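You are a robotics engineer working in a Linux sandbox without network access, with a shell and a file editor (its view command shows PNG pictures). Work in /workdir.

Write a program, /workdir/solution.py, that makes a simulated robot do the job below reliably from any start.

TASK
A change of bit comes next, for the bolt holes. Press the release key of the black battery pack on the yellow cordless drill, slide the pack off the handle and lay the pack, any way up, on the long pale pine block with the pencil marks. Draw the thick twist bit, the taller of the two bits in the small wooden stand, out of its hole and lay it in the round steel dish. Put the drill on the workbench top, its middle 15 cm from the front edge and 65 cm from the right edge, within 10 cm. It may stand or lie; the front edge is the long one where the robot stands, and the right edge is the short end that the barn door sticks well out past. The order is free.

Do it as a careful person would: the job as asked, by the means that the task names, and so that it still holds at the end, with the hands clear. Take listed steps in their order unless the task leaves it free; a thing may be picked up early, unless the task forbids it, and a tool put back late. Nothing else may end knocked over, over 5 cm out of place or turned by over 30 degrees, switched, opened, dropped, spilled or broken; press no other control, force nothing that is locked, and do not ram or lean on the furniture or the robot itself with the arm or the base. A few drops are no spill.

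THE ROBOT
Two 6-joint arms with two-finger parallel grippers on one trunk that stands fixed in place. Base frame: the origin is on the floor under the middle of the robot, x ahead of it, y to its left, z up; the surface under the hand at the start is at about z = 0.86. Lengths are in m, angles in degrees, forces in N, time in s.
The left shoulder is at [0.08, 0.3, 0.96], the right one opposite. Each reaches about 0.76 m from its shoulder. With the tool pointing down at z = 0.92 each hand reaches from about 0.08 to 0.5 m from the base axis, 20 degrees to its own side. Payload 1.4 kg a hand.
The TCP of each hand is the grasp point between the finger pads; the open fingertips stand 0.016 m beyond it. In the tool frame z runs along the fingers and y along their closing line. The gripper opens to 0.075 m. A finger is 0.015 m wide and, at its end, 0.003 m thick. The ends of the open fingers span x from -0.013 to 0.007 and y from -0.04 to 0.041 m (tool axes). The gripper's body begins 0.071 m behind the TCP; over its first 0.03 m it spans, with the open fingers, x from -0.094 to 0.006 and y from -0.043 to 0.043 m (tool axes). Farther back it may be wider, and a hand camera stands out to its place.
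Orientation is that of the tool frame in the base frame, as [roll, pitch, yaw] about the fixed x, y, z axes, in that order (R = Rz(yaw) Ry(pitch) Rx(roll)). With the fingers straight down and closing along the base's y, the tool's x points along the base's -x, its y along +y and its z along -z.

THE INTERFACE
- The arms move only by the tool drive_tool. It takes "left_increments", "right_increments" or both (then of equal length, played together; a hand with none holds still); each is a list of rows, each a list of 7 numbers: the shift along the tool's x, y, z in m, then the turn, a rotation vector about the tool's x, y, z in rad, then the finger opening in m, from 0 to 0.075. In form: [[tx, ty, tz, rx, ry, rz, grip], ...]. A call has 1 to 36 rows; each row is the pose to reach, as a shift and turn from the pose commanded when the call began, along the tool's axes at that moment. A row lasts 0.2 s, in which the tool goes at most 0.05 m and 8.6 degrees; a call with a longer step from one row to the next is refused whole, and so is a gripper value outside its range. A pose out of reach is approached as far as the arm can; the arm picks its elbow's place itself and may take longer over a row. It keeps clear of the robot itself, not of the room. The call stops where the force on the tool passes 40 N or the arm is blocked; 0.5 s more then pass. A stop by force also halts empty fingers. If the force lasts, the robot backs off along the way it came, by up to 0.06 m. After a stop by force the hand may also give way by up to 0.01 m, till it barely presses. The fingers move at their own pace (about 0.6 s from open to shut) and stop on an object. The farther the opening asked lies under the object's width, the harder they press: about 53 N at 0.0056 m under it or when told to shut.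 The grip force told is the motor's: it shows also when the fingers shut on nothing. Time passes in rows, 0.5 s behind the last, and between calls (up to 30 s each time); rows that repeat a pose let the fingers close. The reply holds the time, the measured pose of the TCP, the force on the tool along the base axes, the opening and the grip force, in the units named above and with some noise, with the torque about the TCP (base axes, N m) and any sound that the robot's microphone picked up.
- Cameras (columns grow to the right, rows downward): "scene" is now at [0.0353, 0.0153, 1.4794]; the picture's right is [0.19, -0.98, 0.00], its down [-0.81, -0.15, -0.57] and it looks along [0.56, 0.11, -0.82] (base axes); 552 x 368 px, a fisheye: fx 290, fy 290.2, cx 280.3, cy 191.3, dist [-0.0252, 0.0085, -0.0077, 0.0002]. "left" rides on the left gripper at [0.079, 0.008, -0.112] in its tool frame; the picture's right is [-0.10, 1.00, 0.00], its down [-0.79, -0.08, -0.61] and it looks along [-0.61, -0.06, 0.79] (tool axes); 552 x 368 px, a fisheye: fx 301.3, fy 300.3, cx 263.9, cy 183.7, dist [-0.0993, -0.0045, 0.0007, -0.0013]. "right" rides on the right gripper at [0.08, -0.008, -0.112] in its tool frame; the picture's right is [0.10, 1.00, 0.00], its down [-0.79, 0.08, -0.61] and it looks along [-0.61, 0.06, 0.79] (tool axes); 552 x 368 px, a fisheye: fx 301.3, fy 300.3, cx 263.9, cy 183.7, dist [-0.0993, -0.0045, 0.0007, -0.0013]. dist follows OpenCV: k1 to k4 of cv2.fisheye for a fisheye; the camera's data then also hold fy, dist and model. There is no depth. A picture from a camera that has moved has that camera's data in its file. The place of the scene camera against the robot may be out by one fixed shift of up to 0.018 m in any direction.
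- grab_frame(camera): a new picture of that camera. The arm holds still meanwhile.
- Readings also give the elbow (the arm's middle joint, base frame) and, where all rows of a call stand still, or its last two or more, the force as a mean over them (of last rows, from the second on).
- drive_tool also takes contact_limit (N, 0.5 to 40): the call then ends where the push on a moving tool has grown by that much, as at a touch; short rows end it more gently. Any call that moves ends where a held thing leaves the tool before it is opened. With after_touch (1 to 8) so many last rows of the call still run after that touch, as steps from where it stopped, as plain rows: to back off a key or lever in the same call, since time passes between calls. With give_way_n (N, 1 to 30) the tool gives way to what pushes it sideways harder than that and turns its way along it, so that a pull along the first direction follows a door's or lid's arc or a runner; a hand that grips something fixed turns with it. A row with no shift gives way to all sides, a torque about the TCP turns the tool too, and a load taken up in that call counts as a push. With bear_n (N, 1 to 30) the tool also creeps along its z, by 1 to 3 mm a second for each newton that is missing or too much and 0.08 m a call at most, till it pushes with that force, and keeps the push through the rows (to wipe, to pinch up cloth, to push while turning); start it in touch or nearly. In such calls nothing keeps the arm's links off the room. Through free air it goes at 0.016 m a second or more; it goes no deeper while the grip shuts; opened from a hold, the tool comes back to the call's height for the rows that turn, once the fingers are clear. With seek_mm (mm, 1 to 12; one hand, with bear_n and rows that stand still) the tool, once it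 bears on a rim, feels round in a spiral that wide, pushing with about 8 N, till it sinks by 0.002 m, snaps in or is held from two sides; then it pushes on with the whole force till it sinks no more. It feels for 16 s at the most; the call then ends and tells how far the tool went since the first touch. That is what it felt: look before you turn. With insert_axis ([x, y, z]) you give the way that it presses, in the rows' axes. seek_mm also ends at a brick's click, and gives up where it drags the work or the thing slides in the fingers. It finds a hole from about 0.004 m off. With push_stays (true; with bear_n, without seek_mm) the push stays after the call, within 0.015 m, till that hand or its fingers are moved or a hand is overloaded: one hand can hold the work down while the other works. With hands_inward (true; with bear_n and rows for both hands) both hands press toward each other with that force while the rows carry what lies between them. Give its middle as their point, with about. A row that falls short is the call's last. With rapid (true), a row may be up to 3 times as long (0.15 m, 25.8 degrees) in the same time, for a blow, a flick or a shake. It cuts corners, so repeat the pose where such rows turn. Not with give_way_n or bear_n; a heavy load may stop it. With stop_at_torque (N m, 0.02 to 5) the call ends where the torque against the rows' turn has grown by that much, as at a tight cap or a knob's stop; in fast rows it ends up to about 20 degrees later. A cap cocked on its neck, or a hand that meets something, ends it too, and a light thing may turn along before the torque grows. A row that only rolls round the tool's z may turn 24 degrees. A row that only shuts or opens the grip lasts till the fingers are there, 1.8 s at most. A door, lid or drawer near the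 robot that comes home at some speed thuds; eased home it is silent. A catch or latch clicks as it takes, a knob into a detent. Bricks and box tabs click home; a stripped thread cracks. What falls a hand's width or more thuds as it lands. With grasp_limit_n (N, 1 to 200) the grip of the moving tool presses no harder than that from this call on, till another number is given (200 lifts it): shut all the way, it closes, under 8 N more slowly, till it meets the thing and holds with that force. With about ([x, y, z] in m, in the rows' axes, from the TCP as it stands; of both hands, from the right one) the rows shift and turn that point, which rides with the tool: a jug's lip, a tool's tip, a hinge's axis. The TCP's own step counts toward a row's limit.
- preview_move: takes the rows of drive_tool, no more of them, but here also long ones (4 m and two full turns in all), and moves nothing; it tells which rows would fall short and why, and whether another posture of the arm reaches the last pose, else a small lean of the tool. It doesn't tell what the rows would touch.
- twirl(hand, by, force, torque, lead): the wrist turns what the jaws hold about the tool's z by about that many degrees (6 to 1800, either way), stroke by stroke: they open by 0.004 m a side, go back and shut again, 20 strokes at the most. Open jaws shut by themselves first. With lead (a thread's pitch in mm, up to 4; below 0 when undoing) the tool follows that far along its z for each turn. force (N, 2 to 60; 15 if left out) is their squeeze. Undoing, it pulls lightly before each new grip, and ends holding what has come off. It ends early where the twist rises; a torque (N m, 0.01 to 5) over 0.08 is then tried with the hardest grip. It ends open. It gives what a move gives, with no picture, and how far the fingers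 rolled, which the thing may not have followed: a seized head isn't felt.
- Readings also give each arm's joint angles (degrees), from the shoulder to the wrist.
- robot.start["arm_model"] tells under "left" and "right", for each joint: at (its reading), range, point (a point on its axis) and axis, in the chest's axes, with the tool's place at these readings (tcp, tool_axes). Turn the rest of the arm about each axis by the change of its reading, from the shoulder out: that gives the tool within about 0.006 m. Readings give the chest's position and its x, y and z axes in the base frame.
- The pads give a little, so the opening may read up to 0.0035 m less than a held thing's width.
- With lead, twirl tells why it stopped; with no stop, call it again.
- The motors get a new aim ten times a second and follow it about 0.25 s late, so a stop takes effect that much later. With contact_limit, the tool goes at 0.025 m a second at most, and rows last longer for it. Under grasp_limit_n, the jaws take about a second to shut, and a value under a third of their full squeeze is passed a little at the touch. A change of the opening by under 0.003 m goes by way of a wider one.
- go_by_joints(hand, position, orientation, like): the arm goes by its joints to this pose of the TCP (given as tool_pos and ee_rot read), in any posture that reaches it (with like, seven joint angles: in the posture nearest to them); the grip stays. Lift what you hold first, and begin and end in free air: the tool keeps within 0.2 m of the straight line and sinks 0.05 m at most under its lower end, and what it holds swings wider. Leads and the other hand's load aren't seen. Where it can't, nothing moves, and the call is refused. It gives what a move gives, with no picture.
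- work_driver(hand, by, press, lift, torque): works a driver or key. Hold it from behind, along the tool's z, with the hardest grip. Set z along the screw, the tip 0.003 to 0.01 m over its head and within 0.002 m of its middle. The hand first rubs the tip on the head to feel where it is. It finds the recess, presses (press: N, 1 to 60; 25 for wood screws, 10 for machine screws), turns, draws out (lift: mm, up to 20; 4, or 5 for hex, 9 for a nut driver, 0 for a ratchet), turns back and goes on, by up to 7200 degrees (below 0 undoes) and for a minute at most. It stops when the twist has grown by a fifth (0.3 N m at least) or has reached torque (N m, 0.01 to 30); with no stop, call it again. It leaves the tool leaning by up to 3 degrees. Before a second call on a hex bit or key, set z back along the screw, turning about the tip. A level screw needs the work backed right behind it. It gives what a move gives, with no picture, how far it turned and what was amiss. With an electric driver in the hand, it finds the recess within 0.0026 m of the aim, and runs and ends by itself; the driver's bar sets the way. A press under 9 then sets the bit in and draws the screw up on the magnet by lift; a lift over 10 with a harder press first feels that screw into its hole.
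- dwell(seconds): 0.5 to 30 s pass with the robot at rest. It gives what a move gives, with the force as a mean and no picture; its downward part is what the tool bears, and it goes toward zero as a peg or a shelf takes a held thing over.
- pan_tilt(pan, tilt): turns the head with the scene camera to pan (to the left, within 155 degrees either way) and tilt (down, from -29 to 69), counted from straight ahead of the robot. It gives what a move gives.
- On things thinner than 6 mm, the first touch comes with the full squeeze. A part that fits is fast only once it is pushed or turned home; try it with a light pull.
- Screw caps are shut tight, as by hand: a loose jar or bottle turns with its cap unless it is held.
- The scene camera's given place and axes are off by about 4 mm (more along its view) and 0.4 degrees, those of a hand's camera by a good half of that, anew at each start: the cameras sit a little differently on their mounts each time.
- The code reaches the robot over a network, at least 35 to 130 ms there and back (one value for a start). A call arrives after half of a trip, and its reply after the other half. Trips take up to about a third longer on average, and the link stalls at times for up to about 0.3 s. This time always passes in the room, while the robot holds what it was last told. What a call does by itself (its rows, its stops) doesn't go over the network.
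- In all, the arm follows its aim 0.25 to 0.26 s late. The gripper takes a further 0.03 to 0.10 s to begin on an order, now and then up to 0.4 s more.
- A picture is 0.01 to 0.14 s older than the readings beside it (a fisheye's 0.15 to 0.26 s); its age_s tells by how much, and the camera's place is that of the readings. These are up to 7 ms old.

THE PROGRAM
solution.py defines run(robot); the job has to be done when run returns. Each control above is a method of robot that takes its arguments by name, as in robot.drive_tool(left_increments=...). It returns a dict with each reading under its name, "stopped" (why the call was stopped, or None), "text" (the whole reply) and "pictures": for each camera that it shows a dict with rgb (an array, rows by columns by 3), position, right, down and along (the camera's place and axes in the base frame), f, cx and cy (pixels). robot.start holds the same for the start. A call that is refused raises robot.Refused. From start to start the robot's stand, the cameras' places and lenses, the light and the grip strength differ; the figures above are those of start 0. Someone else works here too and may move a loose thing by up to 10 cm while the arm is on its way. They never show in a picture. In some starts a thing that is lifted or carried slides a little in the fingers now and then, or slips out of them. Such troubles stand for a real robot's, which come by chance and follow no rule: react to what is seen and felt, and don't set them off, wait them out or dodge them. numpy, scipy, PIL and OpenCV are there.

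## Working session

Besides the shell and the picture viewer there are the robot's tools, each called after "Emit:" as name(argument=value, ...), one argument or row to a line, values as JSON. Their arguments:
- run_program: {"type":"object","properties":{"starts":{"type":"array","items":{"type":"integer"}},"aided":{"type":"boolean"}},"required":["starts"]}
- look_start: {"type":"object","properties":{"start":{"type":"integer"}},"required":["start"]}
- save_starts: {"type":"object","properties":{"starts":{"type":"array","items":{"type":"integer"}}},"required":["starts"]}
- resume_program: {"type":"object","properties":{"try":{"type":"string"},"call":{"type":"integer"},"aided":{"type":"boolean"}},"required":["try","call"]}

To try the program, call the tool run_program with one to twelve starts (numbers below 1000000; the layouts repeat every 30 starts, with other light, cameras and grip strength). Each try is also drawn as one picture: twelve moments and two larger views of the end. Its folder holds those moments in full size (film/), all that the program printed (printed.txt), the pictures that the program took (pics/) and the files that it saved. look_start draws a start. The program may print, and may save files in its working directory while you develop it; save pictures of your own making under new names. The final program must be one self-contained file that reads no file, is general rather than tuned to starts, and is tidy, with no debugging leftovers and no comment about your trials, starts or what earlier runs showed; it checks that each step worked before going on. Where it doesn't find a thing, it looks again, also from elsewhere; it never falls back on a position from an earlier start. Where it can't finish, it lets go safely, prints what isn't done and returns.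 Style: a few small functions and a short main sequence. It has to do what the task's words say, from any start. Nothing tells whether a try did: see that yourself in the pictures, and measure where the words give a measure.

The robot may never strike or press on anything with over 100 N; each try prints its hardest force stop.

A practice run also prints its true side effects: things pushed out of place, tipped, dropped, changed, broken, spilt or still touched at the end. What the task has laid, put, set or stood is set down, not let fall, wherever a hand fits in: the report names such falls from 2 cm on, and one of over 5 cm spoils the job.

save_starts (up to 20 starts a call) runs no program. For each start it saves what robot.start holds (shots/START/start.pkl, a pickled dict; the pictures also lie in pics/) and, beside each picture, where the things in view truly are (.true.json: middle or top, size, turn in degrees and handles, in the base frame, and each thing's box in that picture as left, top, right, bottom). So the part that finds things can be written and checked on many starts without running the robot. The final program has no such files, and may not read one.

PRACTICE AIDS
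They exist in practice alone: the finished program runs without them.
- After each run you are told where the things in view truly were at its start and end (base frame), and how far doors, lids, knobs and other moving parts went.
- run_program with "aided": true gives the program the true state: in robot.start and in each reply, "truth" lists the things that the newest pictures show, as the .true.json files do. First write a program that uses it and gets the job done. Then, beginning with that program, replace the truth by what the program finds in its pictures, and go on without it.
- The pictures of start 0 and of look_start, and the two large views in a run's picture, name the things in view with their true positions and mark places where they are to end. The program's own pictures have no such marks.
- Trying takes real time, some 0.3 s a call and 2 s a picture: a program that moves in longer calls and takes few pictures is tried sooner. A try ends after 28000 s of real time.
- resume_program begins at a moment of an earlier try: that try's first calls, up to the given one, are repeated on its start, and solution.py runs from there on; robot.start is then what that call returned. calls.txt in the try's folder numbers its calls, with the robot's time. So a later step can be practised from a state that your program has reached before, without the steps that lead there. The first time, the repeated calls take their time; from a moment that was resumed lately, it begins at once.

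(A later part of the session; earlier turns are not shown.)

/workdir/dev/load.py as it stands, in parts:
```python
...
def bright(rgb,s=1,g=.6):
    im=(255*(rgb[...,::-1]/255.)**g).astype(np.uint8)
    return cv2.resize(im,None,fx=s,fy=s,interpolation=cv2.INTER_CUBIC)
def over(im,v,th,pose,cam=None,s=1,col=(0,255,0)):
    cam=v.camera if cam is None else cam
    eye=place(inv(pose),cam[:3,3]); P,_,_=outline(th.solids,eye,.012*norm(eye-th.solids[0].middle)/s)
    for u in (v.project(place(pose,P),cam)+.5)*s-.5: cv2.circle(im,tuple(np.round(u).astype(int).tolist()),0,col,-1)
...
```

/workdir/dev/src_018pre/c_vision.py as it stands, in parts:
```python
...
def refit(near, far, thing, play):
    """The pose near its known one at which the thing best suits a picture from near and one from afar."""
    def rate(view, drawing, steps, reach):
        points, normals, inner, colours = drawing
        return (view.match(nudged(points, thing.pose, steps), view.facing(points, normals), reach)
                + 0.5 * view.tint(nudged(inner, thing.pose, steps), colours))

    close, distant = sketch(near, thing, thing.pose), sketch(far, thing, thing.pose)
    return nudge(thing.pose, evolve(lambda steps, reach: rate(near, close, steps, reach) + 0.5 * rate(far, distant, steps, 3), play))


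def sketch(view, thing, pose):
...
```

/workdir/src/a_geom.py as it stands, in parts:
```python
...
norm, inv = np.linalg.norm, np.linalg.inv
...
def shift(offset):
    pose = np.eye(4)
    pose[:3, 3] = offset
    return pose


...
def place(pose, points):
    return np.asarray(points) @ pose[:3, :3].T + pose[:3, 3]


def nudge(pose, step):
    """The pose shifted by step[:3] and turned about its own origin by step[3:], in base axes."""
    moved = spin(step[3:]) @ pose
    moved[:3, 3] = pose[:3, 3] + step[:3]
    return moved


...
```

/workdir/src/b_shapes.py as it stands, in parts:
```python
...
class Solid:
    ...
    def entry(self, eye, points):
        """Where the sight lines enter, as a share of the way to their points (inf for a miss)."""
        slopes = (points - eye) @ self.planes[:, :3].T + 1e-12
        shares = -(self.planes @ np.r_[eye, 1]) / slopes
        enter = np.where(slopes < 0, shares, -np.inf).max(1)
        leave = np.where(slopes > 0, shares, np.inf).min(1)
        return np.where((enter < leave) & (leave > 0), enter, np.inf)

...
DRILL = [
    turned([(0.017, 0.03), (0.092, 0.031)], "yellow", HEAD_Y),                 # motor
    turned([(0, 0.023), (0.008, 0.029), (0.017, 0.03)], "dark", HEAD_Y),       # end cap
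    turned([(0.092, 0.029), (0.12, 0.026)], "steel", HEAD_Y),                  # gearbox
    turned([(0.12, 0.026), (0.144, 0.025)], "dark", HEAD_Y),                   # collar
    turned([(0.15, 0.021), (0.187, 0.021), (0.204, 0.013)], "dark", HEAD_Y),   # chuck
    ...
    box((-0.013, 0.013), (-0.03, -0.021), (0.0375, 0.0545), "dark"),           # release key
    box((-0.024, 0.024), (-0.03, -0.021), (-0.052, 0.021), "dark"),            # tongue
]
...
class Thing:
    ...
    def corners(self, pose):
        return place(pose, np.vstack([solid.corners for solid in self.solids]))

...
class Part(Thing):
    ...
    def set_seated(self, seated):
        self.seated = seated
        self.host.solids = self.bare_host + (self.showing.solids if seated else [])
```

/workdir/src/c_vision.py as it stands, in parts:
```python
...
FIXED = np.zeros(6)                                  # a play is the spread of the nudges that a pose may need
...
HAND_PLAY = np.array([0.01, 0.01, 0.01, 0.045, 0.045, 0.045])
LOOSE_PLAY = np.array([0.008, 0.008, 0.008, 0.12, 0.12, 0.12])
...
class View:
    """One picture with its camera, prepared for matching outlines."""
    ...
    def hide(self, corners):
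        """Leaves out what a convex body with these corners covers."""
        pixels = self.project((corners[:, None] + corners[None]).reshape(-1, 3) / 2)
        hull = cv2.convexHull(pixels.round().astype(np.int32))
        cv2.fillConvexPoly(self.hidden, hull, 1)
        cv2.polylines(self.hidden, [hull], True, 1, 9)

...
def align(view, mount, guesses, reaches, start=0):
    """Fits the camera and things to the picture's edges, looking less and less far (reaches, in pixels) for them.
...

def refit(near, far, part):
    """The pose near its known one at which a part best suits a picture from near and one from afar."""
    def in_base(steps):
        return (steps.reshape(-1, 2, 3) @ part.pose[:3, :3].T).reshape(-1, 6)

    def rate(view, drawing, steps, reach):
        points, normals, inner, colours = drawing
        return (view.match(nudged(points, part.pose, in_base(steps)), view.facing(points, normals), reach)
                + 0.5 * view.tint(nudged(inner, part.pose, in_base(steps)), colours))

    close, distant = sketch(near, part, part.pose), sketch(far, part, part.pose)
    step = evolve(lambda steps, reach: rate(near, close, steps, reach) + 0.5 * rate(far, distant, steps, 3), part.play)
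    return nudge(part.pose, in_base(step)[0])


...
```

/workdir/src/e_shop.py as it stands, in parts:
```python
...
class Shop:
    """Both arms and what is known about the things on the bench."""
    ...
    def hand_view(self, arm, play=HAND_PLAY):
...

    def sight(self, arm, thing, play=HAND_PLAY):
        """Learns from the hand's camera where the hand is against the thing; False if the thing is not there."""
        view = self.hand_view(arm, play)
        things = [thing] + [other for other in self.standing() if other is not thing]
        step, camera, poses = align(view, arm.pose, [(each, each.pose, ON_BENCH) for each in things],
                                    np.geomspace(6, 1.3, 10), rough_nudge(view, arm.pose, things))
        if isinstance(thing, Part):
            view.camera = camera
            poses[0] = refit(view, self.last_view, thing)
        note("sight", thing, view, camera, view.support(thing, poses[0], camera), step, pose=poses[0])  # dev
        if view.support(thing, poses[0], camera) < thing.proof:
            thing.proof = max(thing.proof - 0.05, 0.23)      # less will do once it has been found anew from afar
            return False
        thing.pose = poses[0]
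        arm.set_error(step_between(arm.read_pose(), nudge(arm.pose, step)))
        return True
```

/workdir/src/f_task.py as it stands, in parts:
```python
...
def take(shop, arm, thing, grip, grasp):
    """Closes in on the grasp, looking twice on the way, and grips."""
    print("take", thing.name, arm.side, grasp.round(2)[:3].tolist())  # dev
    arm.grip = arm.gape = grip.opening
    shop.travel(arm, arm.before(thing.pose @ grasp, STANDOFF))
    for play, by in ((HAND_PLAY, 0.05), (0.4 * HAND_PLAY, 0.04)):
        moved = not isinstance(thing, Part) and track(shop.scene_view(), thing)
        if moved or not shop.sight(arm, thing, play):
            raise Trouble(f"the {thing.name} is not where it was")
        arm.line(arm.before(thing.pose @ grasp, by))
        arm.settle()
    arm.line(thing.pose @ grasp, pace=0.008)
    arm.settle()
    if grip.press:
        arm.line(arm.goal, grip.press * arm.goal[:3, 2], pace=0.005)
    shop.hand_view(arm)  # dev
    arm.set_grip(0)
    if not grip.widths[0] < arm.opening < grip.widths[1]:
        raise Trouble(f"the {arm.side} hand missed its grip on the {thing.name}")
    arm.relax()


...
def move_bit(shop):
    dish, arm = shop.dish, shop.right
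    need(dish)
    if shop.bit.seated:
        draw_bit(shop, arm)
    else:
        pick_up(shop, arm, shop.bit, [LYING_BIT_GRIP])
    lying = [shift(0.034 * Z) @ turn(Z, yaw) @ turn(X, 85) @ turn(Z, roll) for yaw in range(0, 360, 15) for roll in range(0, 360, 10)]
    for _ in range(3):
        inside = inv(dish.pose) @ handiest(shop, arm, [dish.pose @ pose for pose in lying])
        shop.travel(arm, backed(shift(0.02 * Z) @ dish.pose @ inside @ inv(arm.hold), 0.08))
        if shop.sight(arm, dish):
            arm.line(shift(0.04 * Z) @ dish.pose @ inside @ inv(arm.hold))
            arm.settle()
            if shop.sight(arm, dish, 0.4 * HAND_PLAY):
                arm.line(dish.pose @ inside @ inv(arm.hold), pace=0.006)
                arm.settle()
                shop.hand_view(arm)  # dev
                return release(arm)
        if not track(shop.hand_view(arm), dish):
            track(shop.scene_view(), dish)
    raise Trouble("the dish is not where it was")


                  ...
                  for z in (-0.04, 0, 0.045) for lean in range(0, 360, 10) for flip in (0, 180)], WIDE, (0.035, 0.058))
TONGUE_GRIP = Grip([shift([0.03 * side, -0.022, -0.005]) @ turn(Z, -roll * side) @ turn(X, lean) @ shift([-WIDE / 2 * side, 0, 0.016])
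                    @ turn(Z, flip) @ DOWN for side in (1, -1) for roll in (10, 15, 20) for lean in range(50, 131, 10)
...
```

View /workdir/pics/m.png

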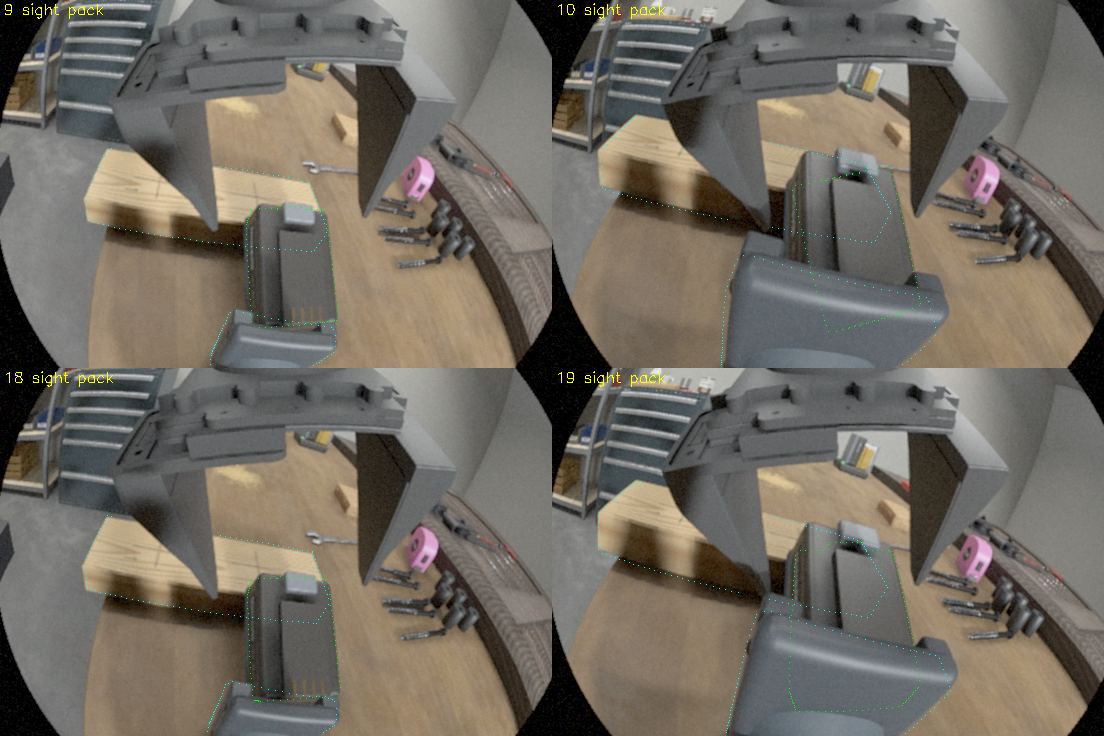

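```bash
cd /workdir; python3 - <<'E'
p='src/c_vision.py'; s=open(p).read()
s=s.replace("def refit(near, far, part):","def refit(near, far, part, play):").replace("3), part.play)\n    return nudge(part.pose, in_base(step)[0])","""3), play)
    guess = part, nudge(part.pose, in_base(step)[0]), 0.3 * LOOSE_PLAY
    return align(near, near.camera, [guess], np.geomspace(4, 1.3, 6))[2][0]""")
open(p,'w').write(s)
p='src/e_shop.py'; s=open(p).read()
s=s.replace("def sight(self, arm, thing, play=HAND_PLAY):","def sight(self, arm, thing, doubt=1.0):").replace("view = self.hand_view(arm, play)\n        things","view = self.hand_view(arm, doubt * HAND_PLAY)\n        things")
s=s.replace('''            view.camera = camera
            poses[0] = refit(view, self.last_view, thing)
''','''            view.camera, view.play = camera, FIXED
            for other, pose in zip(things[1:], poses[1:]):
                for solid in other.solids:
                    if solid.entry(place(inv(pose), camera[:3, 3]), thing.corners(inv(pose) @ thing.pose)).min() < 0.8:
                        view.hide(place(pose, solid.corners))
            poses[0] = refit(view, self.last_view, thing, doubt * thing.play)
''')
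open(p,'w').write(s)
p='src/f_task.py'; s=open(p).read()
s=s.replace("for play, by in ((HAND_PLAY, 0.05), (0.4 * HAND_PLAY, 0.04)):","for doubt, by in ((1, 0.05), (0.4, 0.04)):").replace("shop.sight(arm, thing, play)","shop.sight(arm, thing, doubt)").replace("shop.sight(arm, dish, 0.4 * HAND_PLAY)","shop.sight(arm, dish, 0.4)")
s=s.replace("shift([0.03 * side, -0.022","shift([0.028 * side, -0.022")
open(p,'w').write(s)
E
sed -i 's/box((-0.024, 0.024), (-0.03, -0.021)/box((-0.021, 0.021), (-0.03, -0.021)/' src/b_shapes.py
cat > dev/t36.py <<'E'
# replay the sights of loose parts
from sights import *
import load
O=[]
def note(kind,thing,view,cam,sup,step,pose): O.append((sup,pose,view,cam))
load.note=note; IM=[]
for run in sys.argv[1:]:
    L=pickle.load(open(f'../runs/{run}/log.pkl','rb')); TR={}
    class R: start=L[0]
    s=Shop(R); pt=False; k=0; o=[]
    for e in L[1:]:
        for t in (e.get('rep') or {}).get('truth') or []: TR[t['name']]=t
        if e.get('call')=='pan_tilt': pt=True; k=0
        if e.get('call')=='grab_frame':
            (side,pic),=e['rep']['pictures'].items()
            if pt: s.last_view=View(pic); pt=False
        if e.get('note')=='sight' and e['thing'] in('pack','thick bit'):
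            for t in s.things:
                if not(k and t.name==e['thing']): t.pose=e['things'].get(t.name,[None])[0]
            s.pack.set_seated(e['things']['drill'][1]>len(DRILL)); s.bit.set_seated(False)
            v=View(pic,HAND_PLAY*(1,.4)[k]); v.hidden=e['hidden']; v.camera=e['cam0']; s.hand_view=lambda *a:v
            a=getattr(s,side); a.error=np.zeros(6); a.read_pose=lambda:e['arms'][side][0]
            th=s.pack if e['thing']=='pack' else s.bit; th.proof=0; s.sight(a,th,(1,.4)[k]); k+=1
            tr=TR['black battery pack' if th is s.pack else '3/8 inch twist bit']; sup,p,v,cam=O[-1]
            ref=(s.block,'pine test block',.019) if th is s.pack else (s.stand,'bit stand',.017)
            off=ref[0].pose[:3,3]+ref[2]*Z-TR[ref[1]]['centre']
            f=lambda p:f"{((p[:3,3]-off-tr['centre'])*1000).round().astype(int)}t{np.degrees(np.arccos(abs(p[2,2])))-tr['tilt']:.0f}r{np.degrees(np.arcsin(p[2,0])):.0f}y{np.degrees(np.arctan2(p[1,0],p[0,0])):.0f}"
            o.append(f"{sup*100:.0f} {f(p)}"); im=bright(pic['rgb']); over(im,v,th,p,cam); IM.append(cv2.resize(im[::-1,::-1],None,fx=.7,fy=.7))
    print(run,' '.join(' | '.join(o).split()))
E
cd dev; python3 t36.py 021_start0 018_start7 020_start5 020_start1
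```

```text
021_start0 48 [ 8 10 -12]t1r9y-3 | 41 [ 14 5 -16]t-1r11y-1 | 44 [ 6 7 -8]t-1r10y-2 | 38 [ 11 3 -12]t1r13y-5
018_start7 37 [-266 894 -4]t5r5y-21 | 60 [-281 889 -8]t1r0y-22
020_start5 61 [ -9 -2 -10]t16r1y84 | 54 [ 1 -3 -10]t16r0y90 | 46 [-2 -1 -8]t13r-0y90 | 47 [ 3 2 -3]t-7r-0y91 | 38 [ 0 4 -1]t-7r-1y91
020_start1 44 [ 0 2 -2]t-2r0y132 | 43 [ 0 3 -1]t-2r0y131 | 39 [ 2 5 -2]t-3r0y131 | 38 [-1 1 -3]t-2r0y132
```

```bash
cd /workdir; wc -l src/*; cat dev/mk.sh
```

```text
   76 src/a_geom.py
  199 src/b_shapes.py
  298 src/c_vision.py
  231 src/d_arm.py
  203 src/e_shop.py
  295 src/f_task.py
   82 src/z_dev.py
 1384 total
#!/bin/bash
# mk.sh ['DEV dict'] | final
cd /workdir
if [ "$1" = final ]; then python3 - <<'PY'
import glob,re
s='\n\n\n'.join(open(f).read().strip('\n') for f in sorted(glob.glob('src/[a-y]_*.py')))+'\n'
open('solution.py','w').write(''.join(l for l in s.splitlines(True) if not l.rstrip().endswith('# dev')))
PY
else (for f in src/[a-y]_*.py src/z_dev.py; do cat $f; echo; done; echo "DEV.update(${1:-dict()})") > solution.py; fi
python3 -c "import ast;ast.parse(open('solution.py').read())"
```

```bash
cd /workdir; cat src/a_geom.py src/b_shapes.py
```

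```text
"""Takes the pack off the cordless drill, lays the thick bit in the dish and puts the drill in its place.

Things are found by fitting simple solid models to the edges in the pictures: the scene camera tells
where they are, and the hand's camera tells where the hand truly is against them. The arms are soft,
so loads and pushes are made by aiming beyond the pose that is wanted.
"""
import collections
import functools
import itertools
import operator

import cv2
import numpy as np
from scipy.spatial import ConvexHull
from scipy.spatial.transform import Rotation

BENCH_Z = 0.86
X, Y, Z = np.eye(3)
norm, inv = np.linalg.norm, np.linalg.inv
score_of = operator.itemgetter(0)
rng = np.random.default_rng(0)


class Trouble(Exception):
    """A step did not work out; it may be tried again after a new look."""


# ---------------------------------------------------------------- poses (4 x 4 matrices)

def unit(v):
    return v / (norm(v, axis=-1, keepdims=True) + 1e-12)


def shift(offset):
    pose = np.eye(4)
    pose[:3, 3] = offset
    return pose


def spin(vector):
    pose = np.eye(4)
    pose[:3, :3] = cv2.Rodrigues(np.asarray(vector, float))[0]
    return pose


def turn(axis, degrees):
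    return spin(axis * np.radians(degrees))


def backed(pose, by):
    return pose @ shift(-by * Z)


def place(pose, points):
    return np.asarray(points) @ pose[:3, :3].T + pose[:3, 3]


def nudge(pose, step):
    """The pose shifted by step[:3] and turned about its own origin by step[3:], in base axes."""
    moved = spin(step[3:]) @ pose
    moved[:3, 3] = pose[:3, 3] + step[:3]
    return moved


def step_between(start, end):
    rotation = Rotation.from_matrix(end[:3, :3] @ start[:3, :3].T)
    return np.r_[end[:3, 3] - start[:3, 3], rotation.as_rotvec()]


def distance(start, end):
    return norm(end[:3, 3] - start[:3, 3])


def slant(pose):
    """The angle between the upright and the nearest of the pose's axes."""
    return np.arccos(min(np.abs(pose[2, :3]).max(), 1))
# ---------------------------------------------------------------- shapes of the things

COLOURS = ("yellow", "dark", "steel", "wood", "pale", "shade", "new", "any")


class Solid:
    """A convex piece of one colour; one that lies inside a vessel shows only through the vessel's mouth."""

    def __init__(self, corners, colour, mouth=None):
        self.corners, self.colour, self.mouth = np.array(corners, float), colour, mouth
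        self.middle = self.corners.mean(0)
        hull = ConvexHull(self.corners)
        self.faces = hull.equations
        self.planes = np.unique(self.faces.round(5), axis=0)
        self.edges = np.array([(ends[k - 1], ends[k - 2], face, others[k])
                               for face, (ends, others) in enumerate(zip(hull.simplices, hull.neighbors))
                               for k in range(3) if others[k] > face])

    def rim(self, eye, spacing):
        """Points on the outline as seen from eye, and their outward normals."""
        facing = self.faces @ np.r_[eye, 1] > 0
        edges = self.edges[facing[self.edges[:, 2]] != facing[self.edges[:, 3]]]
        starts = self.corners[edges[:, 0]]
        runs = self.corners[edges[:, 1]] - starts
        lengths = norm(runs, axis=1)
        marks = np.arange(spacing / 2, lengths.sum() - 1e-9, spacing)
        which = np.searchsorted(lengths.cumsum(), marks)
        points = starts[which] + unit(runs[which]) * (lengths.cumsum()[which] - marks)[:, None]
        normals = unit(np.cross(runs[which], points - eye))
        return points, normals * np.sign(((points - self.middle) * normals).sum(1))[:, None]

    def entry(self, eye, points):
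        """Where the sight lines enter, as a share of the way to their points (inf for a miss)."""
        slopes = (points - eye) @ self.planes[:, :3].T + 1e-12
        shares = -(self.planes @ np.r_[eye, 1]) / slopes
        enter = np.where(slopes < 0, shares, -np.inf).max(1)
        leave = np.where(slopes > 0, shares, np.inf).min(1)
        return np.where((enter < leave) & (leave > 0), enter, np.inf)

    def gap(self, points):
        return (points @ self.planes[:, :3].T + self.planes[:, 3]).max(-1)


def box(xs, ys, zs, colour, bevel=0.0):
    corners = np.array(list(itertools.product(xs, ys, zs)))
    inward = bevel * np.sign(corners.mean(0) - corners)
    return Solid(np.unique(np.vstack([corners + inward * (1 - axis) for axis in (X, Y, Z)]), axis=0), colour)


RING = [(np.cos(a), np.sin(a)) for a in np.arange(20) * np.pi / 10]


def turned(profile, colour, y=0.0, mouth=None):
    """A round piece about an upright axis; the profile lists (height, radius)."""
    return Solid([(r * c, y + r * s, z) for z, r in profile for c, s in RING], colour, mouth)


def oval_bar(stations):
    """A bar along y; each station is (y, z, half width, half height)."""
    return Solid([(a * c, y, z + b * s) for y, z, a, b in stations for c, s in RING], "dark")


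# In the drill's frame y runs from the head to the pack and z toward the chuck,
# which is also the way that the pack slides off.
HEAD_Y = -0.072
DRILL_MIDDLE = np.array([0, 0, 0.058])
HANDLE = np.array([(-0.038, 0.046, 0.016, 0.023), (-0.01, 0.045, 0.018, 0.024),
                   (0.055, 0.031, 0.019, 0.025), (0.087, 0.03, 0.018, 0.024)])
DRILL = [
    turned([(0.017, 0.03), (0.092, 0.031)], "yellow", HEAD_Y),                 # motor
    turned([(0, 0.023), (0.008, 0.029), (0.017, 0.03)], "dark", HEAD_Y),       # end cap
    turned([(0.092, 0.029), (0.12, 0.026)], "steel", HEAD_Y),                  # gearbox
    turned([(0.12, 0.026), (0.144, 0.025)], "dark", HEAD_Y),                   # collar
    turned([(0.15, 0.021), (0.187, 0.021), (0.204, 0.013)], "dark", HEAD_Y),   # chuck
    turned([(0.204, 0.005), (0.245, 0.005)], "steel", HEAD_Y),                 # bit in the chuck
    turned([(0.244, 0.0175), (0.259, 0.0175)], "steel", HEAD_Y),
    box((-0.014, 0.014), (-0.047, -0.027), (0.068, 0.096), "yellow", 0.003),   # lamp
    box((-0.007, 0.007), (-0.027, -0.002), (0.06, 0.084), "dark"),             # trigger
    *(oval_bar(HANDLE[k:k + 2]) for k in range(len(HANDLE) - 1)),
    box((-0.035, 0.035), (0.085, 0.106), (0.003, 0.097), "dark", 0.003),       # foot
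]
PACK = [
    box((-0.037, 0.037), (-0.022, 0.022), (-0.0565, 0.0565), "dark", 0.002),
    box((-0.013, 0.013), (-0.03, -0.021), (0.0375, 0.0545), "dark"),           # release key
    box((-0.021, 0.021), (-0.03, -0.021), (-0.052, 0.021), "dark"),            # tongue
]
PACK_SEAT = shift([0, 0.127, 0.0655])
SEATED_PACK = [Solid(place(PACK_SEAT, solid.corners), "dark") for solid in PACK]
BLOCK_HEIGHT = 0.038
BLOCK = [box((-0.135, 0.135), (-0.0445, 0.0445), (0, BLOCK_HEIGHT), "pale")]
BIT = [turned([(-0.065, 0.0048), (0.065, 0.0048)], "new")]
BIT_SEAT = shift([0, 0.048, 0.073])
STAND = [
    box((-0.03, 0.03), (-0.075, 0.075), (0.033, 0.034), "pale"),
    box((-0.03, 0.03), (-0.075, 0.075), (0, 0.033), "wood"),
    turned([(0.034, 0.002), (0.103, 0.002)], "steel"),                         # the thin bit
    turned([(0.034, 0.006), (0.0345, 0.006)], "shade", -0.048),                # the empty hole
]
SEATED_BIT = [turned([(0.034, 0.0048), (0.138, 0.0048)], "steel", BIT_SEAT[1, 3])]
DISH_MOUTH = turned([(0.04, 0.0705), (0.0405, 0.0705)], "steel")
DISH = [
    DISH_MOUTH,
    turned([(0.002, 0.0545), (0.003, 0.0545)], "steel", mouth=DISH_MOUTH),     # floor
    turned([(0.039, 0.075), (0.04, 0.075)], "any"),                            # rim
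    turned([(0, 0.056), (0.039, 0.072)], "shade"),
]
# The bench's origin is the front right corner of its top.
BENCH = [box((0, 0.6), (0, 1.9), (-0.001, 0), "wood"), box((0, 0.6), (0, 1.9), (-0.06, -0.001), "shade")]


FINGER = np.array([(0.009, 0, 0.015), (0.009, 0.003, 0.015), (-0.007, 0, 0.018), (-0.007, 0.003, 0.018),
                   (0.01, 0, -0.07), (0.008, 0.025, -0.07), (0.008, 0.025, -0.056),
                   (-0.08, 0, -0.07), (-0.08, 0.02, -0.07)])


def hand_hulls(opening):
    """The corners of the two fingers and of the gripper's body, in the tool frame."""
    body = np.array(list(itertools.product((-0.097, 0.008), (-0.048, 0.048), (-0.11, -0.062))))
    return [(FINGER + Y * opening / 2) * [1, side, 1] for side in (1, -1)] + [body]


FINGER_BALLS = np.array([(0.003, 0.002, 0.012, 0.004), (-0.008, 0.002, 0.012, 0.004), (0.002, 0.004, -0.003, 0.005),
                         (-0.014, 0.004, -0.003, 0.005), (0.002, 0.005, -0.018, 0.006), (-0.027, 0.005, -0.018, 0.006),
                         (0, 0.009, -0.035, 0.009), (-0.038, 0.009, -0.035, 0.009), (-0.004, 0.013, -0.058, 0.013),
                         (-0.03, 0.012, -0.058, 0.012), (-0.06, 0.011, -0.06, 0.011), (-0.087, 0.011, -0.066, 0.011)])
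BODY_BALLS = np.array([(x, y, -0.072, 0.011) for x in (-0.002, -0.03, -0.06, -0.087) for y in (-0.036, -0.012, 0.012, 0.036)]
                      + [(-0.044, 0, -0.11, 0.035), (-0.044, 0, -0.165, 0.04)]
                      + [(0.083, 0, -0.118, 0.018), (0.05, 0, -0.125, 0.008), (0.02, 0, -0.125, 0.008)])


def hand_balls(opening):
    """Balls (x, y, z, radius) in the tool frame that fill the fingers, the gripper's body and its camera."""
    finger = FINGER_BALLS + [0, opening / 2, 0, 0]
    return np.vstack([finger, finger * [1, -1, 1, 1], BODY_BALLS])


def outline(solids, eye, spacing):
    """The visible borders of a shape: points, outward normals, and the number of each one's solid."""
    found = []
    for number, solid in enumerate(solids):
        points, normals = solid.rim(eye, spacing)
        seen = np.ones(len(points), bool)
        for other in solids:
            if solid.mouth is not None:
                seen = np.isfinite(solid.mouth.entry(eye, points))
            elif other.colour != solid.colour:
                seen &= other.entry(eye, points - 0.0003 * normals) > 1 - 0.001 / norm(solid.middle - eye)
            elif other is not solid and other.mouth is None:
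                seen &= np.isinf(other.entry(eye, points + 0.0015 * normals))
        found.append((points[seen], normals[seen], np.full(seen.sum(), number)))
    return [np.concatenate(column) for column in zip(*found)]


class Thing:
    """A shape with its pose, the turns about the upright that look different, and the ways in which it can rest."""

    def __init__(self, name, solids, yaws=(0,), rests=(np.eye(4),), proof=0.29):
        self.name, self.solids, self.yaws, self.rests, self.pose = name, solids, yaws, rests, None
        self.proof = proof                # the support that a hand's picture has to give to its outline

    def corners(self, pose):
        return place(pose, np.vstack([solid.corners for solid in self.solids]))

    def resting(self, rest, spot):
        """The pose in which the thing, turned as rest, stands with its first solid over the spot."""
        return shift(spot - np.r_[place(rest, self.solids[0].middle)[:2], self.corners(rest)[:, 2].min()]) @ rest

    def gap(self, points):
        """About how far these points of the room are from the thing."""
        local = place(inv(self.pose), points)
        return np.min([solid.gap(local) for solid in self.solids], axis=0)

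    def is_under(self, points):
        """Whether these points lie over the thing's first solid, by 1 cm or more."""
        first = self.solids[0]
        sides = ConvexHull(place(self.pose, first.corners)[:, :2]).equations
        return (points[..., :2] @ sides[:, :2].T + sides[:, 2]).max(-1) < -0.01

    def borders(self, pose, eye):
        """Outline points and normals in the base frame, some six pixels apart."""
        local = place(inv(pose), eye)
        points, normals, _ = outline(self.solids, local, 0.02 * norm(local - self.solids[0].middle))
        return place(pose, points), normals @ pose[:3, :3].T


class Part(Thing):
    """A thing that is seated in a host at first, where the given solids show of it, and is to end at the given level."""

    def __init__(self, name, solids, yaws, rests, host, showing, level, play):
        super().__init__(name, solids, yaws, rests)
        self.host, self.level, self.play = host, level, play
        self.bare_host, self.showing = host.solids, Thing(name, showing)
        self.last_pose = None             # where it was last seen or let go, once a hand has had it
        self.laid = False                 # whether a hand set it down there
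        self.set_seated(True)

    def set_seated(self, seated):
        self.seated = seated
        self.host.solids = self.bare_host + (self.showing.solids if seated else [])
```

```bash
cd /workdir; cat src/c_vision.py
```

```text
# ---------------------------------------------------------------- pictures

FIXED = np.zeros(6)                                  # a play is the spread of the nudges that a pose may need
ON_BENCH = np.array([0.004, 0.004, 0, 0, 0, 0.03])
HAND_PLAY = np.array([0.01, 0.01, 0.01, 0.045, 0.045, 0.045])
LOOSE_PLAY = np.array([0.008, 0.008, 0.008, 0.12, 0.12, 0.12])
ROD_PLAY = np.array([0.008, 0.008, 0.014, 0.12, 0.12, 0])
NO_EVIDENCE = 0.27                                   # the support that speaks neither for nor against an outline


class View:
    """One picture with its camera, prepared for matching outlines."""

    DIRECTIONS = 12

    def __init__(self, picture, play=FIXED, earlier=None):
        self.picture, self.play, self.earlier, self.maps = picture, play, earlier, {}
        self.camera = shift(picture["position"])
        self.camera[:3, :3] = np.column_stack([picture["right"], picture["down"], picture["along"]])
        self.tones = cv2.GaussianBlur(np.log(picture["rgb"].astype(np.float32) + 20), (0, 0), 0.9)
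        across, down = cv2.Sobel(self.tones, -1, 1, 0), cv2.Sobel(self.tones, -1, 0, 1)
        slopes = np.dstack([(across ** 2 - down ** 2).sum(2), 2 * (across * down).sum(2)])
        self.slopes = cv2.GaussianBlur(slopes, (0, 0), 0.6)
        self.grain = np.median(norm(self.slopes, axis=2))
        rows, columns = np.indices(self.tones.shape[:2])
        self.hidden = (np.hypot(columns - picture["cx"], rows - picture["cy"]) > 0.95 * picture["f"]).astype(np.uint8)
        self.hidden[[0, 1, -2, -1]] = self.hidden[:, [0, 1, -2, -1]] = 1

    def project(self, points, camera=None):
        """The pixels of points, through the fisheye lens."""
        local = place(inv(self.camera if camera is None else camera), points).astype(np.float32)
        aside = np.hypot(local[..., 0], local[..., 1]) + 1e-9
        angle = np.arctan2(aside, local[..., 2])
        lens = self.picture
        radius = angle * np.polyval(np.float32([*lens["dist"][::-1], 1]), np.minimum(angle, 1.4) ** 2)
        scale, centre = np.float32([lens["f"], lens["fy"]]), np.float32([lens["cx"], lens["cy"]])
        return local[..., :2] * (radius / aside)[..., None] * scale + centre

    def index(self, pixels):
        height, width = self.hidden.shape
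        return (np.clip(pixels[..., 1] + 0.5, 0, height - 1).astype(int),
                np.clip(pixels[..., 0] + 0.5, 0, width - 1).astype(int))

    def hide(self, corners):
        """Leaves out what a convex body with these corners covers."""
        pixels = self.project((corners[:, None] + corners[None]).reshape(-1, 3) / 2)
        hull = cv2.convexHull(pixels.round().astype(np.int32))
        cv2.fillConvexPoly(self.hidden, hull, 1)
        cv2.polylines(self.hidden, [hull], True, 1, 9)

    def hide_balls(self, balls):
        """Leaves out what these balls cover, with some room to spare."""
        ranges = norm(balls[:, :3] - self.camera[:3, 3], axis=1)
        radii = self.picture["f"] * np.arcsin(np.minimum((1.2 * balls[:, 3] + 0.006) / ranges, 1))
        for pixel, radius in zip(self.project(balls[:, :3]), radii):
            cv2.circle(self.hidden, (int(pixel[0]), int(pixel[1])), int(radius), 1, -1)

    def facing(self, points, normals, camera=None):
        """The angles in the picture of an outline's normals."""
        way = self.project(points + 0.002 * normals, camera) - self.project(points, camera)
        return np.arctan2(way[..., 1], way[..., 0])

    def contrast(self, slopes, angle):
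        """How strong an edge is, in units of the grain, counting only one that faces this angle."""
        size = norm(slopes, axis=-1) + 1e-9
        agreement = (slopes[..., 0] * np.cos(2 * angle) + slopes[..., 1] * np.sin(2 * angle)) / size
        return np.sqrt(size / self.grain), np.maximum(agreement, 0) ** 3

    def edge_maps(self, reach):
        """For each direction, how near (0 to 1) each pixel is to an edge, out to reach pixels."""
        disc = cv2.getStructuringElement(cv2.MORPH_ELLIPSE, (reach + 1, reach + 1))
        for k in range(self.DIRECTIONS):
            size, agreement = self.contrast(self.slopes, k * np.pi / self.DIRECTIONS)
            near = cv2.GaussianBlur(cv2.dilate(np.float32(agreement * size / (size + 5)), disc), (0, 0), 0.5 * reach)
            yield np.where(self.hidden, near.mean(), near)

    def match(self, points, angles, reach):
        """The mean nearness to edges for each of many placings of one outline."""
        if reach not in self.maps:
            self.maps[reach] = np.array(list(self.edge_maps(reach)))
        direction = np.round(angles * self.DIRECTIONS / np.pi).astype(int) % self.DIRECTIONS
        return self.maps[reach][(direction, *self.index(self.project(points)))].mean(-1)

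    def nearest_edges(self, camera, points, normals, reach):
        """For outline points: how many pixels outward the likeliest edge lies, and how sure (0 to 1) it is."""
        steps = np.linspace(-3 * reach, 3 * reach, int(max(6 * reach, 20)) + 1)
        pixel = norm(points - camera[:3, 3], axis=1, keepdims=True) / self.picture["f"]
        lines = self.project(points[:, None] + (normals * pixel)[:, None] * steps[:, None], camera)
        slopes = cv2.remap(self.slopes, lines, None, cv2.INTER_CUBIC)
        size, agreement = self.contrast(slopes, self.facing(points, normals, camera)[:, None])
        peak = (size >= np.roll(size, 1, 1)) & (size > np.roll(size, -1, 1)) & (self.hidden[self.index(lines)] == 0)
        weight = peak * agreement * size ** 2 / (size ** 2 + 9) * np.exp(-0.5 * (steps / reach) ** 2)
        return steps[weight.argmax(1)], weight.max(1)

    def in_sight(self, thing, pose, camera):
        points, normals = thing.borders(pose, camera[:3, 3])
        seen = self.hidden[self.index(self.project(points, camera))] == 0
        return points[seen], normals[seen]

    def support(self, thing, pose, camera):
        """The share of the thing's outline that the picture confirms."""
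        points, normals = thing.borders(pose, camera[:3, 3])
        hidden = self.hidden[self.index(self.project(points, camera))]
        return np.where(hidden, NO_EVIDENCE, self.nearest_edges(camera, points, normals, 2)[1]).mean()

    def colours(self):
        """How well (0 to 1) each pixel suits each of COLOURS, judged against the bench's own colour."""
        index = self.index(self.project(grid((0.25, 0.9), (-0.6, 0.6), BENCH_Z)))
        tones = self.tones[index][self.hidden[index] == 0]
        warmth = tones[:, 0] - tones[:, 2]
        relative = self.tones - np.median(tones[warmth >= np.median(warmth)], axis=0)
        bright, warm = relative.mean(2), relative[..., 0] - relative[..., 2]
        nearby = cv2.medianBlur(np.uint8(np.clip(100 + 100 * bright, 0, 255)), 51) / 100 - 1
        grey = ramp(warm, -0.15, -0.35)
        suits = {"yellow": ramp(warm, 0.05, 0.3), "dark": grey * ramp(bright, -0.1, -0.4), "steel": grey, "wood": 1 - grey,
                 "pale": (1 - grey) * ramp(bright - nearby, 0, 0.25), "shade": ramp(bright, 0.1, -0.2),
                 "new": grey if self.earlier is None else self.new_steel(), "any": 0.8}
        return np.array([np.where(self.hidden, 0.3, suits[colour]) for colour in COLOURS])

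    def new_steel(self):
        """Where wood has turned grey since the earlier picture, or something grey has changed."""
        spots, former = grid((0.2, 1), (-0.8, 0.7), BENCH_Z, 0.0015), self.tones.copy()
        former[self.index(self.project(spots))] = self.earlier.tones[self.earlier.index(self.earlier.project(spots))]
        warmth, change = former[..., 0] - former[..., 2], self.tones - former
        was_grey = warmth < np.quantile(warmth, 0.85) - 0.25
        return np.where(was_grey, ramp(np.abs(change.mean(2)), 0.08, 0.2), ramp(change[..., 2] - change[..., 0], 0.08, 0.2))

    def fullness(self, thing, pose):
        """How long the thing looks, as a share of its length when seen from the side."""
        corners, sight = thing.corners(pose), unit(pose[:3, 3] - self.camera[:3, 3])
        spans = corners[:, None] - corners[None]
        return norm(np.cross(spans, sight), axis=2).max() / norm(spans, axis=2).max()

    def roughness(self, points):
        """How strong the edges are at these points, in units of the grain."""
        return np.sqrt(norm(self.slopes[self.index(self.project(points))], axis=-1) / self.grain)

    def tint(self, inner, colours, camera=None):
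        return self.colours[(colours, *self.index(self.project(inner, camera)))].mean(-1)

    def likeness(self, thing, pose, camera):
        """How well the thing's outline and its colours suit the picture."""
        return self.support(thing, pose, camera) + 0.5 * self.tint(*sketch(self, thing, pose)[2:], camera)


def ramp(values, none, full):
    return np.clip((values - none) / (full - none), 0, 1)


def pixel_rates(view, camera, points, normals, pivot):
    """How many pixels outward outline points go for each part of a nudge about the pivot."""
    scale = view.picture["f"] / norm(points - camera[:3, 3], axis=1, keepdims=True)
    return np.hstack([normals, np.cross(points - pivot[:3, 3], normals)]) * scale


def align(view, mount, guesses, reaches, start=0):
    """Fits the camera and things to the picture's edges, looking less and less far (reaches, in pixels) for them.

    The camera rides on the pose mount, which may be off by the view's play; guesses lists (thing, pose, play).
    Gives the mount's nudge, the camera and the things' poses.
    """
    spreads = np.concatenate([view.play] + [guess[2] for guess in guesses])
    steps = np.zeros((len(guesses) + 1, 6))
    steps[0] = start
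    for reach in (*reaches, None):
        true_mount = nudge(mount, steps[0])
        camera = true_mount @ inv(mount) @ view.camera
        poses = [nudge(guess[1], step) for guess, step in zip(guesses, steps[1:])]
        if reach is None:
            return steps[0], camera, poses
        matrix, pull = np.eye(len(spreads)), -steps.ravel() / np.maximum(spreads, 1e-9)
        for k, (guess, pose) in enumerate(zip(guesses, poses), 1):
            points, normals = view.in_sight(guess[0], pose, camera)
            if len(points):
                offsets, weights = view.nearest_edges(camera, points, normals, reach)
                rates = np.zeros((len(points), len(spreads)))
                rates[:, :6] = -pixel_rates(view, camera, points, normals, true_mount)
                rates[:, 6 * k:6 * k + 6] = pixel_rates(view, camera, points, normals, pose)
                weighted = (rates * spreads).T * weights / reach ** 2
                matrix += weighted @ (rates * spreads)
                pull += weighted @ offsets
        steps += (np.linalg.solve(matrix, pull) * spreads).reshape(-1, 6)


def evolve(rate, play):
    """Searches widely for the nudge that rate(nudges, reach) scores highest."""
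    tries = rng.normal(size=(3000, 6))
    for reach in [10] * 6 + [4] * 6:
        scores = rate(tries * play, reach) - 0.001 * (tries ** 2).sum(1)
        fittest = tries[np.argsort(-scores)[:70]]
        a, b, c = fittest[rng.integers(len(fittest), size=(3, 400))]
        tries = np.vstack([fittest, a + rng.uniform(0.1, 0.7, (400, 1)) * (b - c)])
    return fittest[0] * play


def nudged(points, pivot, steps):
    """The points after each of many nudges about the pivot."""
    return (points - pivot[:3, 3]) @ Rotation.from_rotvec(-steps[:, 3:]).as_matrix() + pivot[:3, 3] + steps[:, None, :3]


def rough_nudge(view, mount, things):
    """About the nudge of the camera's mount that lays the things' outlines on edges."""
    borders = [thing.borders(thing.pose, view.camera[:3, 3]) for thing in things]
    points, normals = (np.vstack(column) for column in zip(*borders))
    angles = view.facing(points, normals)
    return -evolve(lambda steps, reach: view.match(nudged(points, mount, steps), angles, reach), view.play)


def refit(near, far, part, play):
    """The pose near its known one at which a part best suits a picture from near and one from afar."""
    def in_base(steps):
        return (steps.reshape(-1, 2, 3) @ part.pose[:3, :3].T).reshape(-1, 6)

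    def rate(view, drawing, steps, reach):
        points, normals, inner, colours = drawing
        return (view.match(nudged(points, part.pose, in_base(steps)), view.facing(points, normals), reach)
                + 0.5 * view.tint(nudged(inner, part.pose, in_base(steps)), colours))

    close, distant = sketch(near, part, part.pose), sketch(far, part, part.pose)
    step = evolve(lambda steps, reach: rate(near, close, steps, reach) + 0.5 * rate(far, distant, steps, 3), play)
    guess = part, nudge(part.pose, in_base(step)[0]), 0.3 * LOOSE_PLAY
    return align(near, near.camera, [guess], np.geomspace(4, 1.3, 6))[2][0]


def sketch(view, thing, pose):
    """A coarse outline in the base frame: points, normals, a point inside each, and the colour that is due there."""
    eye = place(inv(pose), view.camera[:3, 3])
    points, normals, numbers = outline(thing.solids, eye, 0.06 * np.ptp(thing.corners(np.eye(4)), axis=0).max())
    inner = 0.7 * points + 0.3 * np.array([solid.middle for solid in thing.solids])[numbers]
    colours = np.array([COLOURS.index(solid.colour) for solid in thing.solids])[numbers]
    return place(pose, points), normals @ pose[:3, :3].T, place(pose, inner), colours


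def best_placing(view, thing, rest, spots, reach):
    """The score and pose of the thing, turned as rest, on the spot where it fits best."""
    pose = thing.resting(rest, spots.mean(0))
    points, normals, inner, colours = sketch(view, thing, pose)
    moves = (spots - spots.mean(0))[:, None]
    scores = view.match(points + moves, view.facing(points, normals), reach) + 0.5 * view.tint(inner + moves, colours)
    return scores.max(), shift(moves[scores.argmax(), 0]) @ pose


def search(view, thing, rest, spots, yaws):
    """The likeness and pose of the thing where it fits best on the spots, resting as rest."""
    away, first = norm(spots.mean(0) - view.camera[:3, 3]), thing.solids[0]
    reach = int(np.clip(1.5 / away, 2, 8))
    likely = cv2.dilate(cv2.blur(view.colours[COLOURS.index(first.colour)], (3, 3)), np.ones((7, 7))) > 0.28
    spots = spots[likely[view.index(view.project(spots + place(thing.resting(rest, 0 * Z), first.middle)))]]
    patches = np.floor(spots / [0.3 * away, 0.3 * away, 0.01]) @ [1e4, 1e2, 1]
    rough = [best_placing(view, thing, turn(Z, yaw) @ rest, spots[patches == patch], reach)
             for patch in np.unique(patches) for yaw in yaws]
    polished = [polish(view, thing, pose, reach + 1) for _, pose in sorted(rough, key=score_of, reverse=True)[:6]]
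    return max(polished, key=score_of, default=(0.0, None))


def polish(view, thing, pose, reach):
    """The likeness and pose of the thing, once it is drawn to the edges within reach pixels."""
    _, camera, (pose,) = align(view, view.camera, [(thing, pose, 5 * ON_BENCH)], np.geomspace(reach, 1.3, reach + 2))
    return view.likeness(thing, pose, camera), pose


def search_nearby(view, thing):
    """The likeness and pose of the thing at its known place, or at one nearby where it fits clearly better."""
    rest = shift(-thing.pose[:3, 3]) @ thing.pose
    spots = grid((-0.12, 0.125), (-0.12, 0.125), 0)
    spots = spots[norm(spots, axis=1) < 0.125] + thing.pose[:3, 3] - thing.resting(rest, 0 * Z)[:3, 3]
    here = polish(view, thing, thing.pose, 3)
    elsewhere = search(view, thing, rest, spots, range(-40, 41, 10) if len(thing.yaws) > 1 else [0])
    return elsewhere if score_of(elsewhere) > score_of(here) + 0.06 else here


def find(view, thing, spots):
    """Sets the thing's pose from the scene picture, looking first near its last place; tells whether it was found."""
    found = [(0.5, None)] + ([] if thing.pose is None else [search_nearby(view, thing)])
    for rest in thing.rests:
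        if max(map(score_of, found)) < 0.64:
            likeness, pose = search(view, thing, rest, spots, thing.yaws)
            if pose is not None and view.support(thing, pose, view.camera) > NO_EVIDENCE:
                found.append((likeness - 0.1 * (rest is not thing.rests[0] or thing.pose is not None), pose))
    thing.pose = max(found, key=score_of)[1]
    note("find", thing, view, view.camera, max(found, key=score_of)[0])  # dev
    return thing.pose is not None


def track(view, thing):
    """Follows the thing if it is seen to have been moved; tells whether it has."""
    likeness, pose = search_nearby(view, thing)
    note("track", thing, view, view.camera, view.likeness(thing, thing.pose, view.camera), likeness, distance(pose, thing.pose))  # dev
    if distance(pose, thing.pose) > 0.02 and likeness > max(view.likeness(thing, thing.pose, view.camera) + 0.12, 0.55):
        thing.pose = pose
    return thing.pose is pose


def grid(xs, ys, z, spacing=0.01):
    return np.stack(np.meshgrid(np.arange(*xs, spacing), np.arange(*ys, spacing), z), -1).reshape(-1, 3)
```

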